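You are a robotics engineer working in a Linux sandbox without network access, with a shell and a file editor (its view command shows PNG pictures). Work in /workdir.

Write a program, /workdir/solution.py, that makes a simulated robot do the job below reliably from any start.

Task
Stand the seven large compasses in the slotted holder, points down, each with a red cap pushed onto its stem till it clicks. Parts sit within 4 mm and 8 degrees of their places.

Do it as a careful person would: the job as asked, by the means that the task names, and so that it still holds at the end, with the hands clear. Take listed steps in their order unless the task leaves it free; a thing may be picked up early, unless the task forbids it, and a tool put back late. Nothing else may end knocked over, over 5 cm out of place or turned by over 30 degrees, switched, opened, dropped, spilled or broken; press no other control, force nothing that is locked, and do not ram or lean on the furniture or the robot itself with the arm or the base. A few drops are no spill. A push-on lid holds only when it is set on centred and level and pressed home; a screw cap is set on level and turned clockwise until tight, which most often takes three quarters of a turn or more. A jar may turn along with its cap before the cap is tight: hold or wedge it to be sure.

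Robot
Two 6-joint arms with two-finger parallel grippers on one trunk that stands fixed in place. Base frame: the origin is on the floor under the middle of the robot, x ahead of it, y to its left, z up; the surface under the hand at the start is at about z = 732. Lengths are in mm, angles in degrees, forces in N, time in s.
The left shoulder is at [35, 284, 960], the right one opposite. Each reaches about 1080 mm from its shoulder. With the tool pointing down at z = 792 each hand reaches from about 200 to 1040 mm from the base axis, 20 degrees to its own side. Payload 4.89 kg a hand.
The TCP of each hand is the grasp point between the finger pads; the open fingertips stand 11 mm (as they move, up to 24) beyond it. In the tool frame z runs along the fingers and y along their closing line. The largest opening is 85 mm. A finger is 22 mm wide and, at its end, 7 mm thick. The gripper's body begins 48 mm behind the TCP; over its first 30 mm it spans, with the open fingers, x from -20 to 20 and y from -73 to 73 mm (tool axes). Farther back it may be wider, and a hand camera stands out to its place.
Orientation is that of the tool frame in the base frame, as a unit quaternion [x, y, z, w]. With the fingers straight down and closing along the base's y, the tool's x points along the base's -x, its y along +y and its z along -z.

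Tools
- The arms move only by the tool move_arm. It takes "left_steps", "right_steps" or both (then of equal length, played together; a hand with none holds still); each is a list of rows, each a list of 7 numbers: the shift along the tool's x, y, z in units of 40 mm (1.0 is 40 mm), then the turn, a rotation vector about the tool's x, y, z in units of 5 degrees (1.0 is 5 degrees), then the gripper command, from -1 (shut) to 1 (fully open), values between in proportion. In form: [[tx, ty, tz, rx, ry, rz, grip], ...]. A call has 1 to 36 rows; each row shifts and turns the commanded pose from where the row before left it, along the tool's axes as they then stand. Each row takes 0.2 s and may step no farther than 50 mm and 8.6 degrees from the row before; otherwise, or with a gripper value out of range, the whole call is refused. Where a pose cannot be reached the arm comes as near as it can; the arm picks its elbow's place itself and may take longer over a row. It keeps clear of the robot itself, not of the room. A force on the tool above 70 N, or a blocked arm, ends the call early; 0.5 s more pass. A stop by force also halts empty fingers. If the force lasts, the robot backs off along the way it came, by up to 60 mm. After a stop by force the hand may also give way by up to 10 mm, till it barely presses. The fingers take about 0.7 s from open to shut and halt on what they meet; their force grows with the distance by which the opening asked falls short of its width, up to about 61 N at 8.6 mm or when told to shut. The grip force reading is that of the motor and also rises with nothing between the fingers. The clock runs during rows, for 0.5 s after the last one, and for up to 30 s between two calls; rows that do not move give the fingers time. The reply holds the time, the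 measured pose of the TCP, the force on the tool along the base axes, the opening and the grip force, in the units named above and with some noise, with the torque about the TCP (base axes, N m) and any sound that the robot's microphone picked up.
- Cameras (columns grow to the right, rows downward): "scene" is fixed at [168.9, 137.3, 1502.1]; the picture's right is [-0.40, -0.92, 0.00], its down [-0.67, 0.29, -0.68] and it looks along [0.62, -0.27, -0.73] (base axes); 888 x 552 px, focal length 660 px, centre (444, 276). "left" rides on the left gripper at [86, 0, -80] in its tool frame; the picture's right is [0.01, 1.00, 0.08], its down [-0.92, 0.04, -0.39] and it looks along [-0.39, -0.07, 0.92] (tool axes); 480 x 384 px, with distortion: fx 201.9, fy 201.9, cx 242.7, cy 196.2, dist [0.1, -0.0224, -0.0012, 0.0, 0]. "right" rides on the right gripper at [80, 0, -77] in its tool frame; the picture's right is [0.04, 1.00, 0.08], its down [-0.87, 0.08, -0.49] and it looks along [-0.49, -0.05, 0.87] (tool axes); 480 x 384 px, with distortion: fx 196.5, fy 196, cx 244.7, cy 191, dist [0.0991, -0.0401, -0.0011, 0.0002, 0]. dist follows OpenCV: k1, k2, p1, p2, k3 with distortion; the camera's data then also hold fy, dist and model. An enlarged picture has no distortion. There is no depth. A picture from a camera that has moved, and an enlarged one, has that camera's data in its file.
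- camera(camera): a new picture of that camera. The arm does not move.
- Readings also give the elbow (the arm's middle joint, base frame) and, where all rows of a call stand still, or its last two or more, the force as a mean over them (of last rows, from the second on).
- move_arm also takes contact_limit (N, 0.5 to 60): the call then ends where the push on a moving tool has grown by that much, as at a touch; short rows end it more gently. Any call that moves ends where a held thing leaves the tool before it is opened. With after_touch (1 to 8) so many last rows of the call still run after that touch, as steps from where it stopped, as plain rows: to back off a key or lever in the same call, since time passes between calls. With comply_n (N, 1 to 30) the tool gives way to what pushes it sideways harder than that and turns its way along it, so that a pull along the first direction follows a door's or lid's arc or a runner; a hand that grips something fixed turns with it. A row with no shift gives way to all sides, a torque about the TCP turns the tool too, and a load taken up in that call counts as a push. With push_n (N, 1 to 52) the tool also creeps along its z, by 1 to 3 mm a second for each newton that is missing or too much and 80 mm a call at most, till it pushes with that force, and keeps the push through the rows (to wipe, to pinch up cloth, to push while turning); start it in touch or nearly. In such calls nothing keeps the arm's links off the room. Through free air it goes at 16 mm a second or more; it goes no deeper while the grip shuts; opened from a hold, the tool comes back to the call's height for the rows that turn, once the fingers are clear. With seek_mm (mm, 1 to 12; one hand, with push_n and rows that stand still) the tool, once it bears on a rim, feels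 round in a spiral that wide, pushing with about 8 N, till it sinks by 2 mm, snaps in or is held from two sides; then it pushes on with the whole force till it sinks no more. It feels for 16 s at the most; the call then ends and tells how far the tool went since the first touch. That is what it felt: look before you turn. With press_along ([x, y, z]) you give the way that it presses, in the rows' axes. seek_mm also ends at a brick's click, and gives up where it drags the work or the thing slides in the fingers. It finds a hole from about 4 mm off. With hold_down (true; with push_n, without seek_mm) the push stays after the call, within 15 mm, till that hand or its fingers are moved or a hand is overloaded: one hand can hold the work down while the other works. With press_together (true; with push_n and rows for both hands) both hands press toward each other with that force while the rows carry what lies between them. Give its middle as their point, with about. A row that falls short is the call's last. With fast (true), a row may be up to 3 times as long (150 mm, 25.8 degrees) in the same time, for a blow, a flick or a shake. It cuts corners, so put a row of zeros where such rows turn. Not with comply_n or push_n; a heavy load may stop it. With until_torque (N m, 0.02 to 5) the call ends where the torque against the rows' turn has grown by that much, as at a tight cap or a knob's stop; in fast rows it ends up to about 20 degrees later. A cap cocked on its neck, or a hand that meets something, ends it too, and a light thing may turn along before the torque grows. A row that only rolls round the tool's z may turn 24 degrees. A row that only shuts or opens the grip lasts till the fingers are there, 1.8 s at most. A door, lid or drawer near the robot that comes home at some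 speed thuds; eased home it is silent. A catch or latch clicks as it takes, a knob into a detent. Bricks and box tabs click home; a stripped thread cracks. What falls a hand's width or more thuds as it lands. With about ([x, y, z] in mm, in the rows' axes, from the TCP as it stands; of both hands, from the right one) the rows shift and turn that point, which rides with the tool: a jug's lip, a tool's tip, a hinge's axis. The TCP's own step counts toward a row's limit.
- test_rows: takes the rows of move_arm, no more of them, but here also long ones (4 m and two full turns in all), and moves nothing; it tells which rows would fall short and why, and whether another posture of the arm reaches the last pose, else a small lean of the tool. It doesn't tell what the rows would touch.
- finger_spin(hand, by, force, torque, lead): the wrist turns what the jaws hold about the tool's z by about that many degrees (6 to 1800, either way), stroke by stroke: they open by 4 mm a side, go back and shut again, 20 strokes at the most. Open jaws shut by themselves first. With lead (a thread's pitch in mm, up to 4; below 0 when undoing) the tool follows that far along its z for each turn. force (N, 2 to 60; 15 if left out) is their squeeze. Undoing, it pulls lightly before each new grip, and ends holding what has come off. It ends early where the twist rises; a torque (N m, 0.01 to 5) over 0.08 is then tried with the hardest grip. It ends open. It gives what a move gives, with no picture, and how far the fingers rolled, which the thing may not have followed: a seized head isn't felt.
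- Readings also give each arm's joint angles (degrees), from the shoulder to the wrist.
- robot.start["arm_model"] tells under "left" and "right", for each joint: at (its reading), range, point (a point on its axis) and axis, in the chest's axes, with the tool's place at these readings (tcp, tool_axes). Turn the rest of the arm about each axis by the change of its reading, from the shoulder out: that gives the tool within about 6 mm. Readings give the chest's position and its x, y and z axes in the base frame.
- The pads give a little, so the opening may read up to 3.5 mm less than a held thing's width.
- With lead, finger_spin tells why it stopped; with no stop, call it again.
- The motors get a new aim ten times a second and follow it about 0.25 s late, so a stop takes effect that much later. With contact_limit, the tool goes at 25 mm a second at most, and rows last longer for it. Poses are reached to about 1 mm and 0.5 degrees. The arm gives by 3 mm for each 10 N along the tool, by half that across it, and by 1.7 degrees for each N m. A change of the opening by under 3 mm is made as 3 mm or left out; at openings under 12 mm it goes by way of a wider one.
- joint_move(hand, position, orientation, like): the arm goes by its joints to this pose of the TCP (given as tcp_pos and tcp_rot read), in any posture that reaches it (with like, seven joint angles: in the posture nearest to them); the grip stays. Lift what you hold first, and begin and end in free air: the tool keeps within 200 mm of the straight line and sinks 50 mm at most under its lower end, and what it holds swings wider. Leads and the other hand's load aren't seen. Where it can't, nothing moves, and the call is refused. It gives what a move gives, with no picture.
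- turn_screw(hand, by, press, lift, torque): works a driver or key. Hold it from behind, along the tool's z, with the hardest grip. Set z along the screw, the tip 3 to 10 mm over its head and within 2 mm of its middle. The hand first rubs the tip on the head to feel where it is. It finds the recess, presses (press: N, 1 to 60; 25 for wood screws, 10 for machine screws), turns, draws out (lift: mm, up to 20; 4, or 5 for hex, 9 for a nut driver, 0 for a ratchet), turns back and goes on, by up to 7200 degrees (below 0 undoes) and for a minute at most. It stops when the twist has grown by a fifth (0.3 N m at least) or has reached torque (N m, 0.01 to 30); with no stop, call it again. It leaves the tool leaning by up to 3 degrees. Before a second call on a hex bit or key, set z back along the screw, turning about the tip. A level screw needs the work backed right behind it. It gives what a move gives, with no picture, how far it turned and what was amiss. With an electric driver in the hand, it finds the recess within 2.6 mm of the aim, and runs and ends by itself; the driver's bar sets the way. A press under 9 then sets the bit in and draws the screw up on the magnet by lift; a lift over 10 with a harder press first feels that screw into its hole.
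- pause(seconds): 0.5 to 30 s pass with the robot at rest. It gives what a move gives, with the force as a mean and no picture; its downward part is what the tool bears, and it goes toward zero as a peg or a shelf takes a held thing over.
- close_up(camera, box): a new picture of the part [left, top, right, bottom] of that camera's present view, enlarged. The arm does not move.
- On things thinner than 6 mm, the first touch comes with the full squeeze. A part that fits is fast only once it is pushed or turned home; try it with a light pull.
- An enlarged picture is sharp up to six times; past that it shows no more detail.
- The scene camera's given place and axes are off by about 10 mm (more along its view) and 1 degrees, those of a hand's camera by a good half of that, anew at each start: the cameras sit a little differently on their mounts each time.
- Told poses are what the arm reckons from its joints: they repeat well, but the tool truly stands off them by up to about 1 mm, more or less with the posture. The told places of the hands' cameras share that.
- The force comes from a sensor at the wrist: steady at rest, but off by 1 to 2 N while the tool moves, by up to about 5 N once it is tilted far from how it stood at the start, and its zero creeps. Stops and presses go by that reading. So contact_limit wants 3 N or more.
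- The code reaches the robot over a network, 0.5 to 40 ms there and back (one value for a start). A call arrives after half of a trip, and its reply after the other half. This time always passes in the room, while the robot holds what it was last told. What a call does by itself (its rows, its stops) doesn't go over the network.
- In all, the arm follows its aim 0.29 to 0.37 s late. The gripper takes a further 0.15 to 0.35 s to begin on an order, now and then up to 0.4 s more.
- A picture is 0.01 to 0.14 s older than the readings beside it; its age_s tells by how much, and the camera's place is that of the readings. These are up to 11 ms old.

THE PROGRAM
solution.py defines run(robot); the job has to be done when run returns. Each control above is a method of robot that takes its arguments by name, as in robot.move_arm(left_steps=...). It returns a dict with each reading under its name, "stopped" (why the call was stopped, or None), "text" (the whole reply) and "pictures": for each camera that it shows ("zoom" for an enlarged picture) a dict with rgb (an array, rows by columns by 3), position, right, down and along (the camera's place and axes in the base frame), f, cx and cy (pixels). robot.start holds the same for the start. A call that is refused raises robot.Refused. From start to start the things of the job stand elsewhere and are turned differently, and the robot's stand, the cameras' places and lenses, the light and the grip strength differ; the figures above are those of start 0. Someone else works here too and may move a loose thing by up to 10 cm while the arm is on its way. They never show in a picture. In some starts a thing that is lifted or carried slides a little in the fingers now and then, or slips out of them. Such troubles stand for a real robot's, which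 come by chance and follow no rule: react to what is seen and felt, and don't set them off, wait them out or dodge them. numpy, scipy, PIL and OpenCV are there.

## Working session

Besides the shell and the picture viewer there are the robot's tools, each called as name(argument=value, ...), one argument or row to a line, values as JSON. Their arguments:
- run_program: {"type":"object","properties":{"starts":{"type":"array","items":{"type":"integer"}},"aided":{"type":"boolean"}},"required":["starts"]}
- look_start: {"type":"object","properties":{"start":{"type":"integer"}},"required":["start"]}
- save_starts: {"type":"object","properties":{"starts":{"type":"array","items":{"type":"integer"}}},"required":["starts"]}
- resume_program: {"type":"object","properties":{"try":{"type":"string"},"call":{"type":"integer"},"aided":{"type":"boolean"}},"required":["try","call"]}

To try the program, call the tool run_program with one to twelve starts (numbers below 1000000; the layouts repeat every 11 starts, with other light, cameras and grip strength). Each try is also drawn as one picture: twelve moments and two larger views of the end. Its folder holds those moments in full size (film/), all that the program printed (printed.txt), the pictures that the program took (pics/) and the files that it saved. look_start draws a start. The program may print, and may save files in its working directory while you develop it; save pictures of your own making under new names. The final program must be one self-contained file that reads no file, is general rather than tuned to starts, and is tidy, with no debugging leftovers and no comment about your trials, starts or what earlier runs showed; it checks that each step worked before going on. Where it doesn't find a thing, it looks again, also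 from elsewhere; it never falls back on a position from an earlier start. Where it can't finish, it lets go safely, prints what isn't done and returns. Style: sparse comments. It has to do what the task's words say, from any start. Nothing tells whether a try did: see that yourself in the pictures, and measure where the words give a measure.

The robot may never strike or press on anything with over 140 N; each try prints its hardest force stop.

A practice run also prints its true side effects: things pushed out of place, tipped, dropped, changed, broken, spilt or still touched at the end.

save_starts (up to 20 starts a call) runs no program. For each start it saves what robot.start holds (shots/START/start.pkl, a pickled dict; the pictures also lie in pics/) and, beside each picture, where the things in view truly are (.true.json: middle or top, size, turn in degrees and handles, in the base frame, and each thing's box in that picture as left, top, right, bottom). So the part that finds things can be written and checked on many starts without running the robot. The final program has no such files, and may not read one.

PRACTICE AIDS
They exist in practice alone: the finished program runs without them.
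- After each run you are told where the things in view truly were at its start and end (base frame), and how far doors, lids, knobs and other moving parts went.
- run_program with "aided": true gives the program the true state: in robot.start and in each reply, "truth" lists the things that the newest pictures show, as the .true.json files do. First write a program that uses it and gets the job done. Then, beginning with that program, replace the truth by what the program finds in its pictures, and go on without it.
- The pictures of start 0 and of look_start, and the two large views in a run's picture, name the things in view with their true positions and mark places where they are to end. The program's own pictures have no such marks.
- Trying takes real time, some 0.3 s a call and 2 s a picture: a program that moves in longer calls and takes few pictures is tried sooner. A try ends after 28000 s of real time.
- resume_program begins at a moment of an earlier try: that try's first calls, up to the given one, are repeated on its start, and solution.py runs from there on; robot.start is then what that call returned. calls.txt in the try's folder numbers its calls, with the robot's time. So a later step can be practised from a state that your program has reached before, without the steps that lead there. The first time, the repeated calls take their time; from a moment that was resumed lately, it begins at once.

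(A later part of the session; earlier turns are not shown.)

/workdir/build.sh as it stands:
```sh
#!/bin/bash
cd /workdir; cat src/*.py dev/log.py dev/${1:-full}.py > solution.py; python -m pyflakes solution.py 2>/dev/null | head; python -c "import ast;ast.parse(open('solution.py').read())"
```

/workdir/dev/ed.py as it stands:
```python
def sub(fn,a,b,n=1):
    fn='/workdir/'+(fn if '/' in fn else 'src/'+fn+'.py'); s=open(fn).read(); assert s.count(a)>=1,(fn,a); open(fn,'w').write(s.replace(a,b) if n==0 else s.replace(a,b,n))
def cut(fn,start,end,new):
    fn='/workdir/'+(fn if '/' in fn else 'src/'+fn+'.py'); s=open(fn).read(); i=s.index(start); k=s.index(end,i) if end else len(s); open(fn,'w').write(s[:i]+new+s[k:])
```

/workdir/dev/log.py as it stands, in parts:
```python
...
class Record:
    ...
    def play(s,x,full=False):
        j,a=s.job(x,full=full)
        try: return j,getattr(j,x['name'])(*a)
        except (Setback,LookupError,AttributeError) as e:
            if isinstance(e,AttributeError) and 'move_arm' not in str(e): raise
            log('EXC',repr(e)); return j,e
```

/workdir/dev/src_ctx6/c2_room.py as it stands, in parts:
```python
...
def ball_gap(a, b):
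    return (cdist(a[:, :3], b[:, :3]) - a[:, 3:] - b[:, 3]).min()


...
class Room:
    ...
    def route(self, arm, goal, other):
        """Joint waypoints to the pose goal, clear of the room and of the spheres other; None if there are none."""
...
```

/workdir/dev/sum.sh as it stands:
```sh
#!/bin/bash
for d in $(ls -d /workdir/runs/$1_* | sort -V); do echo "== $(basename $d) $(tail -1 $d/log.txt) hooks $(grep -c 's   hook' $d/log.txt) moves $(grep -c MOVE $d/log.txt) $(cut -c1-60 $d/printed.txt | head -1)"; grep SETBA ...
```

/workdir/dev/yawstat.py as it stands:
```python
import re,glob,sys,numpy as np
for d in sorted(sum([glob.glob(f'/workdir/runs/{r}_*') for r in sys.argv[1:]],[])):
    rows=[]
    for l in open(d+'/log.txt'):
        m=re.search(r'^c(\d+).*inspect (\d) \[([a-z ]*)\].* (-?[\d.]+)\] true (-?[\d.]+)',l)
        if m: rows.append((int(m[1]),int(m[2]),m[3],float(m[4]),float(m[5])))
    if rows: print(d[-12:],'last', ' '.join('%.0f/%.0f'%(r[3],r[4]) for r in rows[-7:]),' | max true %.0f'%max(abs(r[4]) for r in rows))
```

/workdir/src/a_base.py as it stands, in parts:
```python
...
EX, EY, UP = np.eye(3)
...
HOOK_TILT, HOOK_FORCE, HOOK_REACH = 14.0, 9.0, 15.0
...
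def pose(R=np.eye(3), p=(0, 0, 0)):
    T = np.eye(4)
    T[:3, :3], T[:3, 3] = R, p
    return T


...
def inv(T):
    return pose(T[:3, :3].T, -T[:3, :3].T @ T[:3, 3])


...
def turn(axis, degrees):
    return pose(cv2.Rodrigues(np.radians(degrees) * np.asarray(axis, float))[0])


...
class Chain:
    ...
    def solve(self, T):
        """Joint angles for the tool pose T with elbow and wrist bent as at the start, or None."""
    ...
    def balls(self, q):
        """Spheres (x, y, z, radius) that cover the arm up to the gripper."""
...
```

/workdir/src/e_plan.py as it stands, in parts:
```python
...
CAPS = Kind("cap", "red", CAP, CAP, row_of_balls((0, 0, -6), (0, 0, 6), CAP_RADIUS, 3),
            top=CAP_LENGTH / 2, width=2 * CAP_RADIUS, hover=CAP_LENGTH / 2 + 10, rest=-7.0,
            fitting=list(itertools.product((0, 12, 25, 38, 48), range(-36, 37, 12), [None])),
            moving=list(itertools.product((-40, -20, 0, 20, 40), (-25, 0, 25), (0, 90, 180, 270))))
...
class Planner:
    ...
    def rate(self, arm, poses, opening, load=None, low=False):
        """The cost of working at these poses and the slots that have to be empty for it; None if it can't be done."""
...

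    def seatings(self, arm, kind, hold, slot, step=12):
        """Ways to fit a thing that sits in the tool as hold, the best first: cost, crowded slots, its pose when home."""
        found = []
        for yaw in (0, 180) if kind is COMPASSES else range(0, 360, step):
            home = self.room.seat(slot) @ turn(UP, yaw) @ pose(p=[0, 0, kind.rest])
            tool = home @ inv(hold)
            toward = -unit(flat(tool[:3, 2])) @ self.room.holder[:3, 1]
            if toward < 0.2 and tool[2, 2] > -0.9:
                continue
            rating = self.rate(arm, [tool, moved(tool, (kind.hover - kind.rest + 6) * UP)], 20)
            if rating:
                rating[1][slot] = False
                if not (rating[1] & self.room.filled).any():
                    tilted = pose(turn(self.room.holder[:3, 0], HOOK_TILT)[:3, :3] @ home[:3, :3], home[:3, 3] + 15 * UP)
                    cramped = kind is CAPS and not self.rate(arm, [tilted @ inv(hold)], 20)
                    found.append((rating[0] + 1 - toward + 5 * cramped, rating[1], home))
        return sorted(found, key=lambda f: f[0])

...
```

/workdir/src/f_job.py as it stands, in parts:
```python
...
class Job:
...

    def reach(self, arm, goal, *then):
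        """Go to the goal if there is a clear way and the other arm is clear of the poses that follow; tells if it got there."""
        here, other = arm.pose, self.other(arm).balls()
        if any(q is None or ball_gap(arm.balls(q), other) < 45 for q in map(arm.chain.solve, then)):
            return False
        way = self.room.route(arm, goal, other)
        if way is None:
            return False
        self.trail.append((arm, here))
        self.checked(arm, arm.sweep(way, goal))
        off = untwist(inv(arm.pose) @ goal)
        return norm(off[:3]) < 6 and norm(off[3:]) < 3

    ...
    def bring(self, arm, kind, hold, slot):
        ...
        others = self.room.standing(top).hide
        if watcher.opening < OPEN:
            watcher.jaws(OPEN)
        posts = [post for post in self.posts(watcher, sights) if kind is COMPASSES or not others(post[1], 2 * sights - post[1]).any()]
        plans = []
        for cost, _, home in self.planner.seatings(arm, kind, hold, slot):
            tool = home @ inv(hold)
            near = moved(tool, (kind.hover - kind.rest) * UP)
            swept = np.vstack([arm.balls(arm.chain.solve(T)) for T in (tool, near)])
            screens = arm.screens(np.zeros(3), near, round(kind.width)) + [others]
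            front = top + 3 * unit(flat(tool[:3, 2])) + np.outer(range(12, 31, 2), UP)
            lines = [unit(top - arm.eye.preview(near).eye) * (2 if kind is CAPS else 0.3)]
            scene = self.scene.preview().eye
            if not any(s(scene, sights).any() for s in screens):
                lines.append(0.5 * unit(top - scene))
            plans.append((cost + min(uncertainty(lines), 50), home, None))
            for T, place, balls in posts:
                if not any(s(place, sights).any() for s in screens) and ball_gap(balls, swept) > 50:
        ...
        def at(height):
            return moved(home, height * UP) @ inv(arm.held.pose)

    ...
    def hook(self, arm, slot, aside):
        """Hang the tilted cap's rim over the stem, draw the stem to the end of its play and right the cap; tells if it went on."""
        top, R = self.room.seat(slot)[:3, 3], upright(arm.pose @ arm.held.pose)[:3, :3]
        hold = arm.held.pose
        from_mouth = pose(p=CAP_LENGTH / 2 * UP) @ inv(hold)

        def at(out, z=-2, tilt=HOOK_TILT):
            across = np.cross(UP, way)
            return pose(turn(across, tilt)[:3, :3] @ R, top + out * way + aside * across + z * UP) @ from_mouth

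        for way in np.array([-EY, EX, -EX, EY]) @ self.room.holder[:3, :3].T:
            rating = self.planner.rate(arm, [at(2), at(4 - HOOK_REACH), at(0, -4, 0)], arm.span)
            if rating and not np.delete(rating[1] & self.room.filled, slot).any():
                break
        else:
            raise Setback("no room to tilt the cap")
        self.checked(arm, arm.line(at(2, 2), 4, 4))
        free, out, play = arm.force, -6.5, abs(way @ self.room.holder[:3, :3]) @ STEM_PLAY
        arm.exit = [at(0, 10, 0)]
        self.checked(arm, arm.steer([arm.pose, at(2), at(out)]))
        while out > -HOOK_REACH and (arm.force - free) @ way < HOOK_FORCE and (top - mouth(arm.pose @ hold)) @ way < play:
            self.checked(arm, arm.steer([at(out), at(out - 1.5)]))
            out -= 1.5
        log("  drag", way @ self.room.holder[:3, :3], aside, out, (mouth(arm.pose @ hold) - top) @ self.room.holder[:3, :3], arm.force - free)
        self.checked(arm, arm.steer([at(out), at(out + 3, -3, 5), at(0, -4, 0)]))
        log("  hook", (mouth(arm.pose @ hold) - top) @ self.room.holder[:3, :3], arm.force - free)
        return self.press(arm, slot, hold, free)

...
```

```bash
cd /workdir && python - <<'E'
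exec(open('dev/ed.py').read())
sub('e_plan','''                    tilted = pose(turn(self.room.holder[:3, 0], HOOK_TILT)[:3, :3] @ home[:3, :3], home[:3, 3] + 15 * UP)
                    cramped = kind is CAPS and not self.rate(arm, [tilted @ inv(hold)], 20)
''','''                    cramped = kind is CAPS and not self.rate(arm, [self.tilted(home) @ inv(hold)], 20)
''')
sub('e_plan','''    def seatings(self''','''    def tilted(self, home):
        """The pose of a cap that is about to be hung on its stem."""
        return pose(turn(self.room.holder[:3, 0], HOOK_TILT)[:3, :3] @ home[:3, :3], home[:3, 3] + 15 * UP)

    def seatings(self''')
sub('f_job','''    def reach(self, arm, goal, *then):
        """Go to the goal if there is a clear way and the other arm is clear of the poses that follow; tells if it got there."""
        here, other = arm.pose, self.other(arm).balls()
        if any(q is None or ball_gap(arm.balls(q), other) < 45 for q in map(arm.chain.solve, then)):
            return False
        way = self.room.route(arm, goal, other)
        if way is None:
            return False
        self.trail.append((arm, here))
''','''    def apart(self, arm, poses):
        """Whether the arm stays well clear of the other one at these poses."""
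        return all(q is not None and ball_gap(arm.balls(q), self.other(arm).balls()) > 42 for q in map(arm.chain.solve, poses))

    def reach(self, arm, goal, *then):
        """Go to the goal if there is a clear way and the other arm is clear of the poses that follow; tells if it got there."""
        way = self.apart(arm, then) and self.room.route(arm, goal, self.other(arm).balls())
        if not way:
            return False
        self.trail.append((arm, arm.pose))
''')
sub('f_job','''            swept = np.vstack([arm.balls(arm.chain.solve(T)) for T in (tool, near)])
''','''            poses = [tool, near] + [self.planner.tilted(home) @ inv(hold)] * (kind is CAPS)
            swept = np.vstack([arm.balls(q) for q in map(arm.chain.solve, poses) if q is not None])
''')
sub('f_job','''            rating = self.planner.rate(arm, [at(2), at(4 - HOOK_REACH), at(0, -4, 0)], arm.span)
''','''            poses = [at(2), at(4 - HOOK_REACH), at(0, -4, 0)]
            rating = self.apart(arm, poses) and self.planner.rate(arm, poses, arm.span)
''')
E
./build.sh; cat > /tmp/t.py <<'E'
exec(open('/workdir/dev/lib.py').read())
R=Record('033_start36')
R.play(R.at(60,'sight_compass')); R.play(R.at(100,'inspect')); R.play(R.at(386,'bring'))
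E
python /tmp/t.py | cut -c1-200
```

```text
  held [l r] [0.60 0.90] [0.80 0.98] [1.37 1.55 -3.04 0.32 0.21 -0.10]
  inspect 2 [r l] [0.93 0.86] [0.92 0.68] [-0.71 -0.92 1.04 1.29 0.20 1.04] true None
    cap [0.18 0.06] [0.15 0.00] [-0.52 0.17 11.17 0.02 0.12 -0.00] True False False
EXC AttributeError("'Record' object has no attribute 'move_arm'")
```

run_program(
  starts=[29,36,20002,123458,777779,4012,60004,300006],
  aided=true,
)

```text
start 29: the program ran to its end; ended at 1165 s after 643 calls; force stops 0; side effects: none; picture: runs/034_start29/film.png
truly, at the start (base frame, mm): large compass middle [1048.0, -234.0, 752.0], turned 155.0 degrees; large compass middle [1012.0, -212.0, 752.0], turned -22.0 degrees; large compass middle [971.0, -190.0, 752.0], turned 160.0 degrees; large compass middle [929.0, -181.0, 752.0], turned 159.0 degrees; large compass middle [886.0, -178.0, 752.0], turned -15.0 degrees; large compass middle [855.0, -147.0, 752.0], turned 147.0 degrees; large compass middle [809.0, -148.0, 752.0], turned 148.0 degrees; red cap middle [676.0, -248.0, 743.0], turned 170.0 degrees; red cap middle [445.0, -132.0, 737.0], turned -71.0 degrees; red cap middle [618.0, -118.0, 737.0], turned -13.0 degrees; red cap middle [612.0, -162.0, 737.0], turned 20.0 degrees; red cap middle [717.0, -191.0, 737.0], turned 120.0 degrees; red cap middle [712.0, -58.0, 737.0], turned 20.0 degrees; red cap middle [538.0, -290.0, 743.0], turned 155.0 degrees; peg board middle [599.0, -245.0, 738.0], turned -155.0 degrees
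truly, at the end (base frame, mm): large compass middle [829.0, -353.0, 822.0], turned -176.0 degrees; large compass middle [875.0, -351.0, 822.0], turned 5.0 degrees; large compass middle [785.0, -355.0, 822.0], turned -175.0 degrees; large compass middle [695.0, -360.0, 822.0], turned -176.0 degrees; large compass middle [739.0, -360.0, 822.0], turned 1.0 degrees; large compass middle [920.0, -349.0, 822.0], turned -177.0 degrees; large compass middle [650.0, -363.0, 822.0], turned -177.0 degrees; red cap middle [650.0, -363.0, 893.0], turned -168.0 degrees; red cap middle [829.0, -353.0, 893.0], turned 88.0 degrees; red cap middle [785.0, -355.0, 893.0], turned 82.0 degrees; red cap middle [875.0, -351.0, 893.0], turned 94.0 degrees; red cap middle [920.0, -349.0, 893.0], turned 107.0 degrees; red cap middle [739.0, -360.0, 893.0], turned 94.0 degrees; red cap middle [695.0, -360.0, 893.0], turned 79.0 degrees; pencil leg middle [646.0, -363.0, 796.0], turned to 0.1 degrees (shut 0.0, open 60.0); pencil leg middle [691.0, -360.0, 796.0], turned to 0.0 degrees (shut 0.0, open 60.0)
truly, parts that move: pencil leg turns from 0 (shut) to 60 (open) degrees: 0 at the start, 0 to 0.1 on the way, 0 at the end; pencil leg turns from 0 (shut) to 60 (open) degrees: 0 at the start, 0 to 0 on the way, 0 at the end; pencil leg turns from 0 (shut) to 60 (open) degrees: 0 at the start, 0 to 0 on the way, 0 at the end; pencil leg turns from 0 (shut) to 60 (open) degrees: 0 at the start, 0 to 0 on the way, 0 at the end; pencil leg turns from 0 (shut) to 60 (open) degrees: 0 at the start, 0 to 0 on the way, 0 at the end; pencil leg turns from 0 (shut) to 60 (open) degrees: -0 at the start, -0 to -0 on the way, 0 at the end; pencil leg turns from 0 (shut) to 60 (open) degrees: -0 at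 the start, -0 to -0 on the way, -0 at the end; pencil leg turns from 0 (shut) to 60 (open) degrees: -0 at the start, -0 to -0 on the way, -0 at the end
Done: seven compasses stand in the holder, each with its cap clicked on.

start 36: the program ran to its end; ended at 1038 s after 601 calls; force stops 0; side effects: none; picture: runs/034_start36/film.png
truly, at the start (base frame, mm): large compass middle [1061.0, -166.0, 759.0], turned 162.0 degrees; large compass middle [1006.0, -157.0, 759.0], turned -2.0 degrees; large compass middle [970.0, -153.0, 759.0], turned 172.0 degrees; large compass middle [934.0, -148.0, 759.0], turned 164.0 degrees; large compass middle [879.0, -133.0, 759.0], turned -3.0 degrees; large compass middle [840.0, -128.0, 759.0], turned 179.0 degrees; large compass middle [795.0, -117.0, 759.0], turned 168.0 degrees; red cap middle [715.0, -173.0, 744.0], turned 124.0 degrees; red cap middle [608.0, -272.0, 744.0], turned -21.0 degrees; red cap middle [638.0, -209.0, 750.0], turned 169.0 degrees; red cap middle [669.0, -34.0, 744.0], turned 129.0 degrees; red cap middle [809.0, -300.0, 750.0], turned -28.0 degrees; red cap middle [537.0, -46.0, 744.0], turned 32.0 degrees; red cap middle [596.0, -143.0, 750.0], turned 16.0 degrees; pencil leg middle [796.0, -90.0, 759.0], turned to 0.0 degrees (shut 0.0, open 60.0); peg board middle [592.0, -170.0, 745.0], turned 157.0 degrees
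truly, at the end (base frame, mm): large compass middle [783.0, -327.0, 830.0], turned -178.0 degrees; large compass middle [875.0, -325.0, 830.0], turned 1.0 degrees; large compass middle [829.0, -326.0, 830.0], turned -179.0 degrees; large compass middle [603.0, -332.0, 830.0], turned -180.0 degrees; large compass middle [694.0, -331.0, 830.0], turned 2.0 degrees; large compass middle [648.0, -331.0, 830.0], turned -180.0 degrees; large compass middle [740.0, -330.0, 830.0], turned -177.0 degrees; red cap middle [648.0, -331.0, 900.0], turned 68.0 degrees; red cap middle [875.0, -325.0, 900.0], turned 130.0 degrees; red cap middle [694.0, -331.0, 900.0], turned 109.0 degrees; red cap middle [783.0, -327.0, 900.0], turned 80.0 degrees; red cap middle [829.0, -326.0, 900.0], turned 113.0 degrees; red cap middle [603.0, -332.0, 900.0], turned 68.0 degrees; red cap middle [740.0, -330.0, 900.0], turned 119.0 degrees; pencil leg middle [599.0, -332.0, 803.0], turned to 0.0 degrees (shut 0.0, open 60.0); pencil leg middle [644.0, -331.0, 803.0], turned to 0.0 degrees (shut 0.0, open 60.0)
truly, parts that move: pencil leg turns from 0 (shut) to 60 (open) degrees: 0 at the start, 0 to 0.1 on the way, 0 at the end; pencil leg turns from 0 (shut) to 60 (open) degrees: 0 at the start, 0 to 0 on the way, 0 at the end; pencil leg turns from 0 (shut) to 60 (open) degrees: 0 at the start, 0 to 0 on the way, 0 at the end; pencil leg turns from 0 (shut) to 60 (open) degrees: 0 at the start, 0 to 0 on the way, 0 at the end; pencil leg turns from 0 (shut) to 60 (open) degrees: -0 at the start, -0 to -0 on the way, -0 at the end; pencil leg turns from 0 (shut) to 60 (open) degrees: -0 at the start, -0 to -0 on the way, -0 at the end; pencil leg turns from 0 (shut) to 60 (open) degrees: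 0 at the start, 0 to 0 on the way, 0 at the end; pencil leg turns from 0 (shut) to 60 (open) degrees: 0 at the start, 0 to 0 on the way, -0 at the end
Done: seven compasses stand in the holder, each with its cap clicked on.

start 20002: the program ran to its end; ended at 1259 s after 694 calls; force stops 0; side effects: none; picture: runs/034_start20002/film.png
truly, at the start (base frame, mm): large compass middle [1023.0, -137.0, 756.0], turned -178.0 degrees; large compass middle [987.0, -117.0, 759.0], turned -2.0 degrees; large compass middle [951.0, -124.0, 759.0], turned 171.0 degrees; large compass middle [901.0, -115.0, 759.0], turned 179.0 degrees; large compass middle [851.0, -123.0, 759.0], turned 5.0 degrees; large compass middle [815.0, -114.0, 759.0], turned 180.0 degrees; large compass middle [768.0, -91.0, 759.0], turned -178.0 degrees; red cap middle [674.0, -37.0, 743.0], turned 9.0 degrees; red cap middle [613.0, -57.0, 743.0], turned -130.0 degrees; red cap middle [694.0, -91.0, 743.0], turned 1.0 degrees; red cap middle [527.0, -51.0, 743.0], turned 50.0 degrees; red cap middle [629.0, -257.0, 747.0], turned 122.0 degrees; red cap middle [533.0, -96.0, 743.0], turned 113.0 degrees; red cap middle [523.0, -344.0, 743.0], turned 127.0 degrees; leaflet middle [770.0, -456.0, 863.0], turned 179.0 degrees; pencil leg middle [763.0, -65.0, 759.0], turned to 0.0 degrees (shut 0.0, open 60.0)
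truly, at the end (base frame, mm): large compass middle [869.0, -293.0, 829.0], turned -180.0 degrees; large compass middle [733.0, -293.0, 829.0], turned -1.0 degrees; large compass middle [777.0, -292.0, 829.0], turned 180.0 degrees; large compass middle [643.0, -291.0, 829.0], turned 177.0 degrees; large compass middle [688.0, -291.0, 829.0], turned -1.0 degrees; large compass middle [598.0, -290.0, 829.0], turned -180.0 degrees; large compass middle [824.0, -293.0, 829.0], turned 179.0 degrees; red cap middle [777.0, -292.0, 900.0], turned 89.0 degrees; red cap middle [688.0, -291.0, 900.0], turned 64.0 degrees; red cap middle [598.0, -290.0, 900.0], turned 162.0 degrees; red cap middle [643.0, -291.0, 900.0], turned 63.0 degrees; red cap middle [869.0, -293.0, 900.0], turned 68.0 degrees; red cap middle [824.0, -293.0, 900.0], turned 19.0 degrees; red cap middle [733.0, -293.0, 900.0], turned 77.0 degrees; pencil leg middle [594.0, -290.0, 802.0], turned to 0.1 degrees (shut 0.0, open 60.0); pencil leg middle [638.0, -291.0, 802.0], turned to 0.1 degrees (shut 0.0, open 60.0)
truly, parts that move: pencil leg turns from 0 (shut) to 60 (open) degrees: 0 at the start, 0 to 0.3 on the way, 0.2 at the end; pencil leg turns from 0 (shut) to 60 (open) degrees: 0 at the start, 0 to 0 on the way, 0 at the end; pencil leg turns from 0 (shut) to 60 (open) degrees: 0 at the start, 0 to 0 on the way, 0 at the end; pencil leg turns from 0 (shut) to 60 (open) degrees: 0 at the start, 0 to 0 on the way, 0 at the end; pencil leg turns from 0 (shut) to 60 (open) degrees: 0 at the start, 0 to 0 on the way, 0 at the end; pencil leg turns from 0 (shut) to 60 (open) degrees: 0 at the start, 0 to 0 on the way, 0 at the end; pencil leg turns from 0 (shut) to 60 (open) degrees: 0 at the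 start, 0 to 0 on the way, 0 at the end; pencil leg turns from 0 (shut) to 60 (open) degrees: 0 at the start, 0 to 0 on the way, 0 at the end
Done: seven compasses stand in the holder, each with its cap clicked on.

start 123458: the program ran to its end; ended at 1265 s after 685 calls; force stops 0; side effects: none; picture: runs/034_start123458/film.png
truly, at the start (base frame, mm): large compass middle [1061.0, -200.0, 750.0], turned -176.0 degrees; large compass middle [1026.0, -202.0, 750.0], turned -6.0 degrees; large compass middle [981.0, -199.0, 750.0], turned 176.0 degrees; large compass middle [937.0, -202.0, 750.0], turned -176.0 degrees; large compass middle [900.0, -205.0, 750.0], turned -6.0 degrees; large compass middle [850.0, -188.0, 750.0], turned 176.0 degrees; large compass middle [807.0, -184.0, 750.0], turned 174.0 degrees; red cap middle [534.0, -180.0, 741.0], turned -180.0 degrees; red cap middle [529.0, -295.0, 735.0], turned -21.0 degrees; red cap middle [516.0, -234.0, 741.0], turned 126.0 degrees; red cap middle [515.0, -345.0, 735.0], turned 81.0 degrees; red cap middle [412.0, -154.0, 735.0], turned 49.0 degrees; red cap middle [435.0, -264.0, 735.0], turned 131.0 degrees; red cap middle [718.0, -265.0, 735.0], turned -97.0 degrees; leaflet middle [610.0, -542.0, 868.0], turned -173.0 degrees
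truly, at the end (base frame, mm): large compass middle [783.0, -348.0, 821.0], turned -179.0 degrees; large compass middle [830.0, -348.0, 821.0], turned 2.0 degrees; large compass middle [695.0, -349.0, 821.0], turned -179.0 degrees; large compass middle [738.0, -350.0, 821.0], turned -178.0 degrees; large compass middle [873.0, -347.0, 821.0], turned 1.0 degrees; large compass middle [648.0, -350.0, 821.0], turned 180.0 degrees; large compass middle [605.0, -351.0, 821.0], turned 179.0 degrees; red cap middle [738.0, -350.0, 891.0], turned 125.0 degrees; red cap middle [873.0, -347.0, 891.0], turned 70.0 degrees; red cap middle [605.0, -351.0, 891.0], turned 179.0 degrees; red cap middle [830.0, -348.0, 891.0], turned 79.0 degrees; red cap middle [695.0, -349.0, 891.0], turned 91.0 degrees; red cap middle [648.0, -350.0, 891.0], turned 66.0 degrees; red cap middle [783.0, -348.0, 891.0], turned 101.0 degrees; pencil leg middle [600.0, -351.0, 794.0], turned to 0.0 degrees (shut 0.0, open 60.0); pencil leg middle [644.0, -350.0, 794.0], turned to 0.0 degrees (shut 0.0, open 60.0)
truly, parts that move: pencil leg turns from 0 (shut) to 60 (open) degrees: -0 at the start, -0 to 0.1 on the way, 0.1 at the end; pencil leg turns from 0 (shut) to 60 (open) degrees: -0 at the start, -0 to -0 on the way, 0 at the end; pencil leg turns from 0 (shut) to 60 (open) degrees: -0 at the start, -0 to -0 on the way, 0 at the end; pencil leg turns from 0 (shut) to 60 (open) degrees: 0 at the start, 0 to 0 on the way, 0 at the end; pencil leg turns from 0 (shut) to 60 (open) degrees: -0 at the start, -0 to -0 on the way, -0 at the end; pencil leg turns from 0 (shut) to 60 (open) degrees: -0 at the start, -0 to -0 on the way, 0 at the end; pencil leg turns from 0 (shut) to 60 (open) degrees: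 0 at the start, 0 to 0 on the way, 0 at the end; pencil leg turns from 0 (shut) to 60 (open) degrees: 0 at the start, 0 to 0 on the way, 0 at the end
Done: seven compasses stand in the holder, each with its cap clicked on.

start 777779: the program ran to its end; ended at 1236 s after 702 calls; force stops 0; side effects: none; picture: runs/034_start777779/film.png
truly, at the start (base frame, mm): large compass middle [1015.0, -57.0, 757.0], turned 175.0 degrees; large compass middle [984.0, -38.0, 757.0], turned -17.0 degrees; large compass middle [935.0, -41.0, 757.0], turned 164.0 degrees; large compass middle [899.0, -27.0, 757.0], turned 167.0 degrees; large compass middle [867.0, -9.0, 757.0], turned -20.0 degrees; large compass middle [827.0, 5.0, 757.0], turned 163.0 degrees; large compass middle [788.0, 17.0, 757.0], turned 161.0 degrees; red cap middle [617.0, -81.0, 741.0], turned -50.0 degrees; red cap middle [511.0, -251.0, 741.0], turned -8.0 degrees; red cap middle [703.0, -148.0, 741.0], turned 92.0 degrees; red cap middle [523.0, -20.0, 741.0], turned -27.0 degrees; red cap middle [699.0, -121.0, 741.0], turned 131.0 degrees; red cap middle [590.0, -132.0, 741.0], turned 97.0 degrees; red cap middle [650.0, -119.0, 741.0], turned -58.0 degrees; peg board middle [641.0, 39.0, 742.0], turned 21.0 degrees; pencil leg middle [793.0, 44.0, 757.0], turned to -0.0 degrees (shut 0.0, open 60.0)
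truly, at the end (base frame, mm): large compass middle [754.0, -192.0, 827.0], turned -174.0 degrees; large compass middle [889.0, -178.0, 827.0], turned 6.0 degrees; large compass middle [845.0, -183.0, 827.0], turned -175.0 degrees; large compass middle [800.0, -187.0, 827.0], turned -175.0 degrees; large compass middle [709.0, -196.0, 827.0], turned 7.0 degrees; large compass middle [666.0, -202.0, 827.0], turned -174.0 degrees; large compass middle [621.0, -206.0, 827.0], turned -174.0 degrees; red cap middle [754.0, -192.0, 897.0], turned 99.0 degrees; red cap middle [621.0, -206.0, 897.0], turned 121.0 degrees; red cap middle [889.0, -178.0, 897.0], turned -152.0 degrees; red cap middle [800.0, -187.0, 897.0], turned 105.0 degrees; red cap middle [666.0, -202.0, 897.0], turned 69.0 degrees; red cap middle [709.0, -196.0, 897.0], turned 75.0 degrees; red cap middle [845.0, -183.0, 897.0], turned 26.0 degrees; pencil leg middle [713.0, -196.0, 800.0], turned to 0.0 degrees (shut 0.0, open 60.0)
truly, parts that move: pencil leg turns from 0 (shut) to 60 (open) degrees: -0 at the start, -0 to -0 on the way, 0 at the end; pencil leg turns from 0 (shut) to 60 (open) degrees: -0 at the start, -0 to -0 on the way, 0 at the end; pencil leg turns from 0 (shut) to 60 (open) degrees: -0 at the start, -0 to -0 on the way, 0 at the end; pencil leg turns from 0 (shut) to 60 (open) degrees: -0 at the start, -0 to -0 on the way, -0 at the end; pencil leg turns from 0 (shut) to 60 (open) degrees: -0 at the start, -0 to -0 on the way, 0 at the end; pencil leg turns from 0 (shut) to 60 (open) degrees: 0 at the start, 0 to 0 on the way, 0 at the end; pencil leg turns from 0 (shut) to 60 (open) degrees: -0 at the start, -0 to -0 on the way, -0 at the end; pencil leg turns from 0 (shut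) to 60 (open) degrees: -0 at the start, -0 to -0 on the way, -0 at the end
Done: seven compasses stand in the holder, each with its cap clicked on.

start 4012: the program ran to its end; ended at 905 s after 525 calls; force stops 0; side effects: none; picture: runs/034_start4012/film.png
truly, at the start (base frame, mm): large compass middle [773.0, 225.0, 742.0], turned -96.0 degrees; large compass middle [743.0, 173.0, 742.0], turned 89.0 degrees; large compass middle [724.0, 141.0, 742.0], turned -97.0 degrees; large compass middle [737.0, 102.0, 742.0], turned -102.0 degrees; large compass middle [748.0, 47.0, 742.0], turned 87.0 degrees; large compass middle [726.0, -4.0, 742.0], turned -106.0 degrees; large compass middle [734.0, -52.0, 742.0], turned -99.0 degrees; red cap middle [903.0, -244.0, 726.0], turned -117.0 degrees; red cap middle [813.0, -245.0, 731.0], turned -143.0 degrees; red cap middle [869.0, -127.0, 726.0], turned -73.0 degrees; red cap middle [654.0, -293.0, 726.0], turned -102.0 degrees; red cap middle [701.0, -346.0, 726.0], turned 45.0 degrees; red cap middle [718.0, -87.0, 726.0], turned 172.0 degrees; red cap middle [795.0, -132.0, 731.0], turned 172.0 degrees; pencil leg middle [696.0, 140.0, 742.0], turned to -0.0 degrees (shut 0.0, open 60.0); pencil leg middle [717.0, 178.0, 742.0], turned to 0.0 degrees (shut 0.0, open 60.0)
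truly, at the end (base frame, mm): large compass middle [953.0, -80.0, 812.0], turned -90.0 degrees; large compass middle [951.0, -124.0, 812.0], turned 88.0 degrees; large compass middle [958.0, 55.0, 812.0], turned -91.0 degrees; large compass middle [955.0, -34.0, 812.0], turned -90.0 degrees; large compass middle [956.0, 10.0, 812.0], turned 90.0 degrees; large compass middle [950.0, -170.0, 812.0], turned -93.0 degrees; large compass middle [959.0, 101.0, 812.0], turned -92.0 degrees; red cap middle [955.0, -34.0, 882.0], turned -149.0 degrees; red cap middle [951.0, -124.0, 882.0], turned -137.0 degrees; red cap middle [959.0, 101.0, 882.0], turned -179.0 degrees; red cap middle [956.0, 10.0, 882.0], turned -157.0 degrees; red cap middle [953.0, -80.0, 882.0], turned -157.0 degrees; red cap middle [958.0, 55.0, 882.0], turned -157.0 degrees; red cap middle [950.0, -170.0, 882.0], turned -124.0 degrees
truly, parts that move: pencil leg turns from 0 (shut) to 60 (open) degrees: -0 at the start, -0 to -0 on the way, -0 at the end; pencil leg turns from 0 (shut) to 60 (open) degrees: 0 at the start, 0 to 0 on the way, 0 at the end; pencil leg turns from 0 (shut) to 60 (open) degrees: 0 at the start, 0 to 0 on the way, 0 at the end; pencil leg turns from 0 (shut) to 60 (open) degrees: 0 at the start, 0 to 0 on the way, 0 at the end; pencil leg turns from 0 (shut) to 60 (open) degrees: 0 at the start, 0 to 0 on the way, -0 at the end; pencil leg turns from 0 (shut) to 60 (open) degrees: 0 at the start, 0 to 0 on the way, 0 at the end; pencil leg turns from 0 (shut) to 60 (open) degrees: -0 at the start, -0 to -0 on the way, -0 at the end; pencil leg turns from 0 (shut) to 60 (open) degrees: 0 at the start, 0 to 0 on the way, 0 at the end
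Done: seven compasses stand in the holder, each with its cap clicked on.

start 60004: the program ran to its end; ended at 1193 s after 652 calls; force stops 0; side effects: none; picture: runs/034_start60004/film.png
truly, at the start (base frame, mm): large compass middle [980.0, -40.0, 753.0], turned -171.0 degrees; large compass middle [942.0, -56.0, 752.0], turned 0.0 degrees; large compass middle [903.0, -66.0, 752.0], turned 173.0 degrees; large compass middle [858.0, -58.0, 752.0], turned -179.0 degrees; large compass middle [809.0, -66.0, 752.0], turned 6.0 degrees; large compass middle [773.0, -51.0, 753.0], turned -176.0 degrees; large compass middle [715.0, -73.0, 752.0], turned 172.0 degrees; red cap middle [627.0, -186.0, 736.0], turned 17.0 degrees; red cap middle [710.0, -198.0, 736.0], turned 178.0 degrees; red cap middle [444.0, -35.0, 736.0], turned 152.0 degrees; red cap middle [541.0, -54.0, 742.0], turned -98.0 degrees; red cap middle [435.0, -168.0, 736.0], turned 67.0 degrees; red cap middle [659.0, 29.0, 736.0], turned -104.0 degrees; red cap middle [467.0, -281.0, 736.0], turned 64.0 degrees; leaflet middle [840.0, -440.0, 858.0], turned 172.0 degrees; peg board middle [586.0, -59.0, 737.0], turned -177.0 degrees
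truly, at the end (base frame, mm): large compass middle [574.0, -263.0, 822.0], turned -180.0 degrees; large compass middle [753.0, -263.0, 822.0], turned 0.0 degrees; large compass middle [708.0, -262.0, 822.0], turned 180.0 degrees; large compass middle [798.0, -263.0, 822.0], turned 179.0 degrees; large compass middle [662.0, -262.0, 822.0], turned 1.0 degrees; large compass middle [619.0, -264.0, 822.0], turned -180.0 degrees; large compass middle [842.0, -262.0, 822.0], turned -179.0 degrees; red cap middle [708.0, -262.0, 893.0], turned 68.0 degrees; red cap middle [842.0, -262.0, 893.0], turned 90.0 degrees; red cap middle [662.0, -262.0, 893.0], turned 81.0 degrees; red cap middle [753.0, -263.0, 893.0], turned 58.0 degrees; red cap middle [574.0, -263.0, 893.0], turned 68.0 degrees; red cap middle [619.0, -264.0, 893.0], turned 66.0 degrees; red cap middle [798.0, -263.0, 893.0], turned 103.0 degrees; pencil leg middle [667.0, -262.0, 795.0], turned to -0.0 degrees (shut 0.0, open 60.0); pencil leg middle [704.0, -262.0, 795.0], turned to 0.0 degrees (shut 0.0, open 60.0)
truly, parts that move: pencil leg turns from 0 (shut) to 60 (open) degrees: -0 at the start, -0 to -0 on the way, 0 at the end; pencil leg turns from 0 (shut) to 60 (open) degrees: 0 at the start, 0 to 0 on the way, 0 at the end; pencil leg turns from 0 (shut) to 60 (open) degrees: -0 at the start, -0 to -0 on the way, -0 at the end; pencil leg turns from 0 (shut) to 60 (open) degrees: -0 at the start, -0 to -0 on the way, -0 at the end; pencil leg turns from 0 (shut) to 60 (open) degrees: -0 at the start, -0 to -0 on the way, -0 at the end; pencil leg turns from 0 (shut) to 60 (open) degrees: 0 at the start, 0 to 0 on the way, 0 at the end; pencil leg turns from 0 (shut) to 60 (open) degrees: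 0 at the start, 0 to 0 on the way, 0 at the end; pencil leg turns from 0 (shut) to 60 (open) degrees: 0 at the start, 0 to 0 on the way, 0 at the end
Done: seven compasses stand in the holder, each with its cap clicked on.

start 300006: the program ran to its end; ended at 1446 s after 763 calls; force stops 0; side effects: none; picture: runs/034_start300006/film.png
truly, at the start (base frame, mm): large compass middle [1068.0, -266.0, 759.0], turned 162.0 degrees; large compass middle [1014.0, -238.0, 758.0], turned -5.0 degrees; large compass middle [974.0, -253.0, 759.0], turned 172.0 degrees; large compass middle [936.0, -248.0, 759.0], turned 164.0 degrees; large compass middle [887.0, -227.0, 759.0], turned -7.0 degrees; large compass middle [836.0, -214.0, 758.0], turned 172.0 degrees; large compass middle [793.0, -217.0, 759.0], turned 168.0 degrees; red cap middle [698.0, -248.0, 744.0], turned 145.0 degrees; red cap middle [541.0, -365.0, 744.0], turned 1.0 degrees; red cap middle [617.0, -300.0, 750.0], turned -177.0 degrees; red cap middle [699.0, -144.0, 744.0], turned 105.0 degrees; red cap middle [863.0, -384.0, 744.0], turned 113.0 degrees; red cap middle [633.0, -125.0, 744.0], turned 43.0 degrees; red cap middle [560.0, -246.0, 750.0], turned 30.0 degrees; peg board middle [563.0, -273.0, 745.0], turned 172.0 degrees; pencil leg middle [794.0, -190.0, 758.0], turned to 0.0 degrees (shut 0.0, open 60.0)
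truly, at the end (base frame, mm): large compass middle [831.0, -427.0, 830.0], turned -179.0 degrees; large compass middle [697.0, -430.0, 830.0], turned 1.0 degrees; large compass middle [875.0, -426.0, 830.0], turned 179.0 degrees; large compass middle [742.0, -429.0, 830.0], turned -179.0 degrees; large compass middle [653.0, -432.0, 830.0], turned 4.0 degrees; large compass middle [786.0, -428.0, 830.0], turned -180.0 degrees; large compass middle [608.0, -433.0, 830.0], turned -178.0 degrees; red cap middle [697.0, -430.0, 900.0], turned -164.0 degrees; red cap middle [742.0, -429.0, 900.0], turned 76.0 degrees; red cap middle [831.0, -427.0, 900.0], turned 47.0 degrees; red cap middle [608.0, -433.0, 900.0], turned 153.0 degrees; red cap middle [875.0, -426.0, 900.0], turned -78.0 degrees; red cap middle [653.0, -432.0, 900.0], turned 116.0 degrees; red cap middle [786.0, -428.0, 900.0], turned -166.0 degrees; pencil leg middle [603.0, -433.0, 803.0], turned to 0.0 degrees (shut 0.0, open 60.0); peg board middle [572.0, -270.0, 745.0], turned 170.0 degrees
truly, parts that move: pencil leg turns from 0 (shut) to 60 (open) degrees: 0 at the start, 0 to 0.1 on the way, 0 at the end; pencil leg turns from 0 (shut) to 60 (open) degrees: 0 at the start, 0 to 0 on the way, 0 at the end; pencil leg turns from 0 (shut) to 60 (open) degrees: 0 at the start, 0 to 0 on the way, 0 at the end; pencil leg turns from 0 (shut) to 60 (open) degrees: -0 at the start, -0 to -0 on the way, -0 at the end; pencil leg turns from 0 (shut) to 60 (open) degrees: 0 at the start, 0 to 0 on the way, 0 at the end; pencil leg turns from 0 (shut) to 60 (open) degrees: -0 at the start, -0 to -0 on the way, 0 at the end; pencil leg turns from 0 (shut) to 60 (open) degrees: 0 at the start, 0 to 0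 on the way, -0 at the end; pencil leg turns from 0 (shut) to 60 (open) degrees: 0 at the start, 0 to 0 on the way, 0 at the end
Done: seven compasses stand in the holder, each with its cap clicked on.
```

```bash
cd /workdir && dev/sum.sh 034 8; python dev/yawstat.py 034; python dev/spin.py 034 | tail -3
```

```text
== 034_start29 c643 1165s real 1032 hooks 9 moves 5 Done: seven compasses stand in the holder, each with its cap
== 034_start36 c601 1038s real 936 hooks 8 moves 3 Done: seven compasses stand in the holder, each with its cap
== 034_start4012 c525 904s real 800 hooks 7 moves 1 Done: seven compasses stand in the holder, each with its cap
== 034_start20002 c694 1259s real 1054 hooks 9 moves 4 Done: seven compasses stand in the holder, each with its cap
c510 947s  no part is found that can be taken [w work]
c560 1030s  no part is found that can be taken [w work]
== 034_start60004 c652 1193s real 1050 hooks 7 moves 3 Done: seven compasses stand in the holder, each with its cap
c531 1014s  the place can't be reached with this hold [cap_on correct]
== 034_start123458 c685 1265s real 1103 hooks 7 moves 9 Done: seven compasses stand in the holder, each with its cap
== 034_start300006 c763 1445s real 1292 hooks 7 moves 7 Done: seven compasses stand in the holder, each with its cap
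c107 161s  the place can't be reached with this hold [stand correct]
== 034_start777779 c702 1236s real 1082 hooks 7 moves 6 Done: seven compasses stand in the holder, each with its cap
_start123458 last -0/-2 -0/-1 0/0 0/1 -0/0 0/1 -0/0  | max true 2
4_start20002 last 0/0 -0/-3 -0/-1 -0/-1 -0/0 -0/-1 0/0  | max true 3
/034_start29 last 0/-0 0/1 -1/-2 0/2 0/1 1/2 0/-0  | max true 2
_start300006 last 0/1 1/3 -0/-0 -0/-0 -1/-1 -0/-0 -0/-2  | max true 17
/034_start36 last -1/-2 -0/-2 0/0 0/1 0/0 -0/-1 -0/-1  | max true 2
34_start4012 last -0/-1 0/-0 1/2 1/2 2/2 3/1 0/-0  | max true 2
4_start60004 last 0/-0 0/-0 0/1 0/-0 -0/-0 -0/-1 -0/1  | max true 1
_start777779 last 5/-0 0/-0 0/1 0/-0 0/-1 -1/-1 0/-0  | max true 1
all 56 true rms 1.05 without correction 1.91 first only 1.14 max w/o 5.525 retries 0
scene 53 true rms 1.06 without correction 1.82 first only 1.15 max w/o 5.525 retries 0
noscene 3 true rms 0.83 without correction 3.05 first only 0.96 max w/o 3.42 retries 0
```

```bash
cd /workdir; wc src/*.py; cat build.sh; cat dev/log.py dev/full.py; cat dev/sum.sh
```

```text
   185   1035   7054 src/a_base.py
   312   2028  15644 src/b_view.py
   283   2094  15146 src/c1_fit.py
   142    936   6724 src/c2_room.py
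   146    707   6402 src/d_arm.py
   325   2152  16198 src/e_plan.py
   763   4844  40494 src/f_job.py
  2156  13796 107662 total
#!/bin/bash
cd /workdir; cat src/*.py dev/log.py dev/${1:-full}.py > solution.py; python -m pyflakes solution.py 2>/dev/null | head; python -c "import ast;ast.parse(open('solution.py').read())"

import time, pickle, traceback, glob, os, json
np.set_printoptions(precision=2,suppress=True,linewidth=250)
_N=[0,0,time.time(),0]
_CALLS={}; _TRUTH={}; _SNAPS=[]; _OFF=[False]
def _f(x):
    if isinstance(x,(float,np.floating)): return '%.2f'%x if abs(x)<100 else '%.0f'%x
    if isinstance(x,(list,tuple)): return '['+' '.join(_f(y) for y in x)+']'
    if isinstance(x,np.ndarray): return _f(x.tolist())
    return str(x)
def log(*a):
    if _OFF[0]: return _OFF[0]==2 or print(*[_f(x) for x in a])
    with open('log.txt','a') as f: print('c%d %ds'%(_N[0],_N[3]),*[_f(x) for x in a],file=f)
def _plain(r): return {k:v for k,v in r.items() if k not in('pictures','arm_model','text','truth')}
class Spy:
    def __init__(s,robot): s._r=robot; s.start=robot.start; s.Refused=robot.Refused; s.now=_plain(robot.start)
    def __getattr__(s,k):
        def call(**kw):
            r=getattr(s._r,k)(**kw); _N[0]+=1
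            _N[3]=r.get('time_s',_N[3]); s.now.update(_plain(r))
            if r.get('truth'): _TRUTH[_N[0]]=r['truth']
            if k in('camera','close_up'): _CALLS[_N[0]]=(k,kw.get('camera'),dict(s.now))
            extra=[l for l in r['text'].split('\n') if not l.startswith(('left','right','chest','time','taken')) and 'times; it has' not in l and 'as much as was asked' not in l]
            if extra: log('   TEXT',extra)
            return r
        return call
def keep(views,items):
    from PIL import Image
    ims=[]
    for v in views:
        im=np.clip(v.rgb*1.3,0,255).astype(np.uint8)
        for shape,T in items:
            p,n,t=outline(shape,T,v)
            for x,y in np.round(v.project(apply(T,p))).astype(int): im[y,x]=(0,255,0)
        if im.shape[0]!=384:
            im=im[84:468,204:684] if v.f[0]>3500 else cv2.resize(im,(618,384),interpolation=cv2.INTER_AREA)[:,69:549]
        ims.append(im)
    if ims and _OFF[0]!=2: Image.fromarray(np.hstack(ims)).save(('/tmp/' if _OFF[0] else '')+'k%04d.jpg'%_N[0],quality=90)
_KINDS={'compass':COMPASSES,'cap':CAPS}
def _wrap():
    f=Eye._view
    def _view(s,p):
        v=f(s,p); v.n=_N[0]; return v
    Eye._view=_view
    g=Room.furnish
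    def furnish(s,h,l): s.leaflet=l; g(s,h,l)
    Room.furnish=furnish
    def snap(name):
        m=getattr(Job,name)
        def w(j,*a):
            if not _OFF[0]:
                enc=lambda x:('arm',j.arms.index(x)) if isinstance(x,Arm) else ('kind',x.name) if isinstance(x,Kind) else (('thing',j.things.index(x)) if x in j.things else ('free',(x.kind.name,x.pose))) if isinstance(x,Thing) else ('views',[v.n for v in x]) if isinstance(x,list) else ('v',x)
                _SNAPS.append(copy.deepcopy(dict(name=name,n=_N[0],args=[enc(x) for x in a],now=_plain(j.arms[0].readings),cal=[(e.mount,e.white) for e in j.eyes],
                  holder=j.room.holder,leaflet=j.room.leaflet,filled=j.room.filled,capped=j.capped,clicked=j.clicked,litter=j.room.litter,tried=j.tried,
                  arms=[(x.opening,x.exit,x.held and (x.held.kind.name,x.held.pose,x.held.source)) for x in j.arms],overview=[v.n for v in j.overview],
                  things=[(t.kind.name,t.pose,[(v.n,v.shift) for v in t.views],t.mouth) for t in j.things])))
            return m(j,*a)
        setattr(Job,name,w)
    for name in 'sight_cap sight_compass glance inspect refresh identify fit_one put_down bring work cap_on stand press_home'.split(): snap(name)
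_wrap()
def true_near(p,name='compass'):
    L=[t for n in sorted(_TRUTH)[-3:] for t in _TRUTH[n] if name in t['name']]
    return min(L[::-1],key=lambda t:round(norm(flat(np.array(t['centre'])-p))/10)) if L else None
def true_yaw(job,slot):
    t=true_near(job.room.seat(slot)[:3,3]); H=job.room.holder
    return t and (t['yaw']-np.degrees(np.arctan2(H[1,0],H[0,0]))+90)%180-90
def dump(): pickle.dump(_TRUTH,open('truth.pkl','wb')); pickle.dump((_CALLS,_SNAPS,{k:v for k,v in _START[0].items() if k!='truth'}),open('snaps.pkl','wb'))
_START=[None]
def loadpic(f):
    from PIL import Image
    d=json.load(open(f[:-4]+'.json')); d['rgb']=np.array(Image.open(f).convert('RGB')); return d
class Record:
    def __init__(s,run):
        s.calls,s.snaps,s.start=pickle.load(open(f'/workdir/runs/{run}/snaps.pkl','rb'))
        fs=sorted([f for f in glob.glob(f'/workdir/runs/{run}/pics/*.png') if '/000_' not in f],key=lambda f:int(os.path.basename(f).split('_')[0]))
        s.files=dict(zip(sorted(s.calls),fs)); s.n=0
    class Refused(Exception): pass
    def close_up(s,camera,box):
        n=s.n+1
        while n in s.calls:
            if s.calls[n][1]==camera: _N[0]=n; return {'pictures':{'zoom':loadpic(s.files[n])}}
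            n+=1
        raise LookupError('no picture of '+camera)
    def view(s,j,n,shift=np.zeros(3)):
        j.arms[0].readings.update(s.calls[n][2])
        v=next(e for e in j.eyes if e.name==s.calls[n][1])._view(loadpic(s.files[n])); v.n=n
        v.screens=j.screens(v.eye); v.shift=shift; return v
    def at(s,n,name=None): return next(x for x in s.snaps if x['n']>=n and name in(None,x['name']))
    def job(s,x,robot=None,full=False):
        if robot: robot.start=s.start
        j=Job(robot or s); s.n=x['n']
        for e,(m,w) in zip(j.eyes,x['cal']): e.mount,e.white=m,w
        j.room.furnish(x['holder'],x['leaflet']); j.room.filled[:]=x['filled']; j.capped[:]=x['capped']; j.clicked[:]=x['clicked']; j.room.litter=x['litter']
        j.tried=x['tried']
        j.things=[Thing(_KINDS[k],T,[s.view(j,*v) for v in vs] if full else [],m) for k,T,vs,m in x['things']]
        if full: j.overview=[s.view(j,n) for n in x['overview']]
        for a,(o,e,h) in zip(j.arms,x['arms']): a.opening,a.exit,a.held=o,e,h and Held(_KINDS[h[0]],*h[1:])
        j.arms[0].readings.update(x['now'])
        return j,[{'arm':j.arms,'kind':_KINDS,'thing':j.things}[t][v] if t not in('v','free','views') else v if t=='v' else [s.view(j,n) for n in v] if t=='views' else Thing(_KINDS[v[0]],v[1]) for t,v in x['args']]
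    def play(s,x,full=False):
        j,a=s.job(x,full=full)
        try: return j,getattr(j,x['name'])(*a)
        except (Setback,LookupError,AttributeError) as e:
            if isinstance(e,AttributeError) and 'move_arm' not in str(e): raise
            log('EXC',repr(e)); return j,e
def run(robot):
    _START[0]=robot.start
    job=Job(Spy(robot))
    try: job.run()
    except Exception: print(traceback.format_exc()[-600:]); log(traceback.format_exc())
    dump(); log('real',time.time()-_N[2])
#!/bin/bash
for d in $(ls -d /workdir/runs/$1_* | sort -V); do echo "== $(basename $d) $(tail -1 $d/log.txt) hooks $(grep -c 's   hook' $d/log.txt) moves $(grep -c MOVE $d/log.txt) $(cut -c1-60 $d/printed.txt | head -1)"; grep SETBACK $d/log.txt | sed 's/\[run.* \([a-z_]* [a-z_]*\)\]/[\1]/; s/SETBACK//' | cut -c1-130 | head -${2:-6}; done
```

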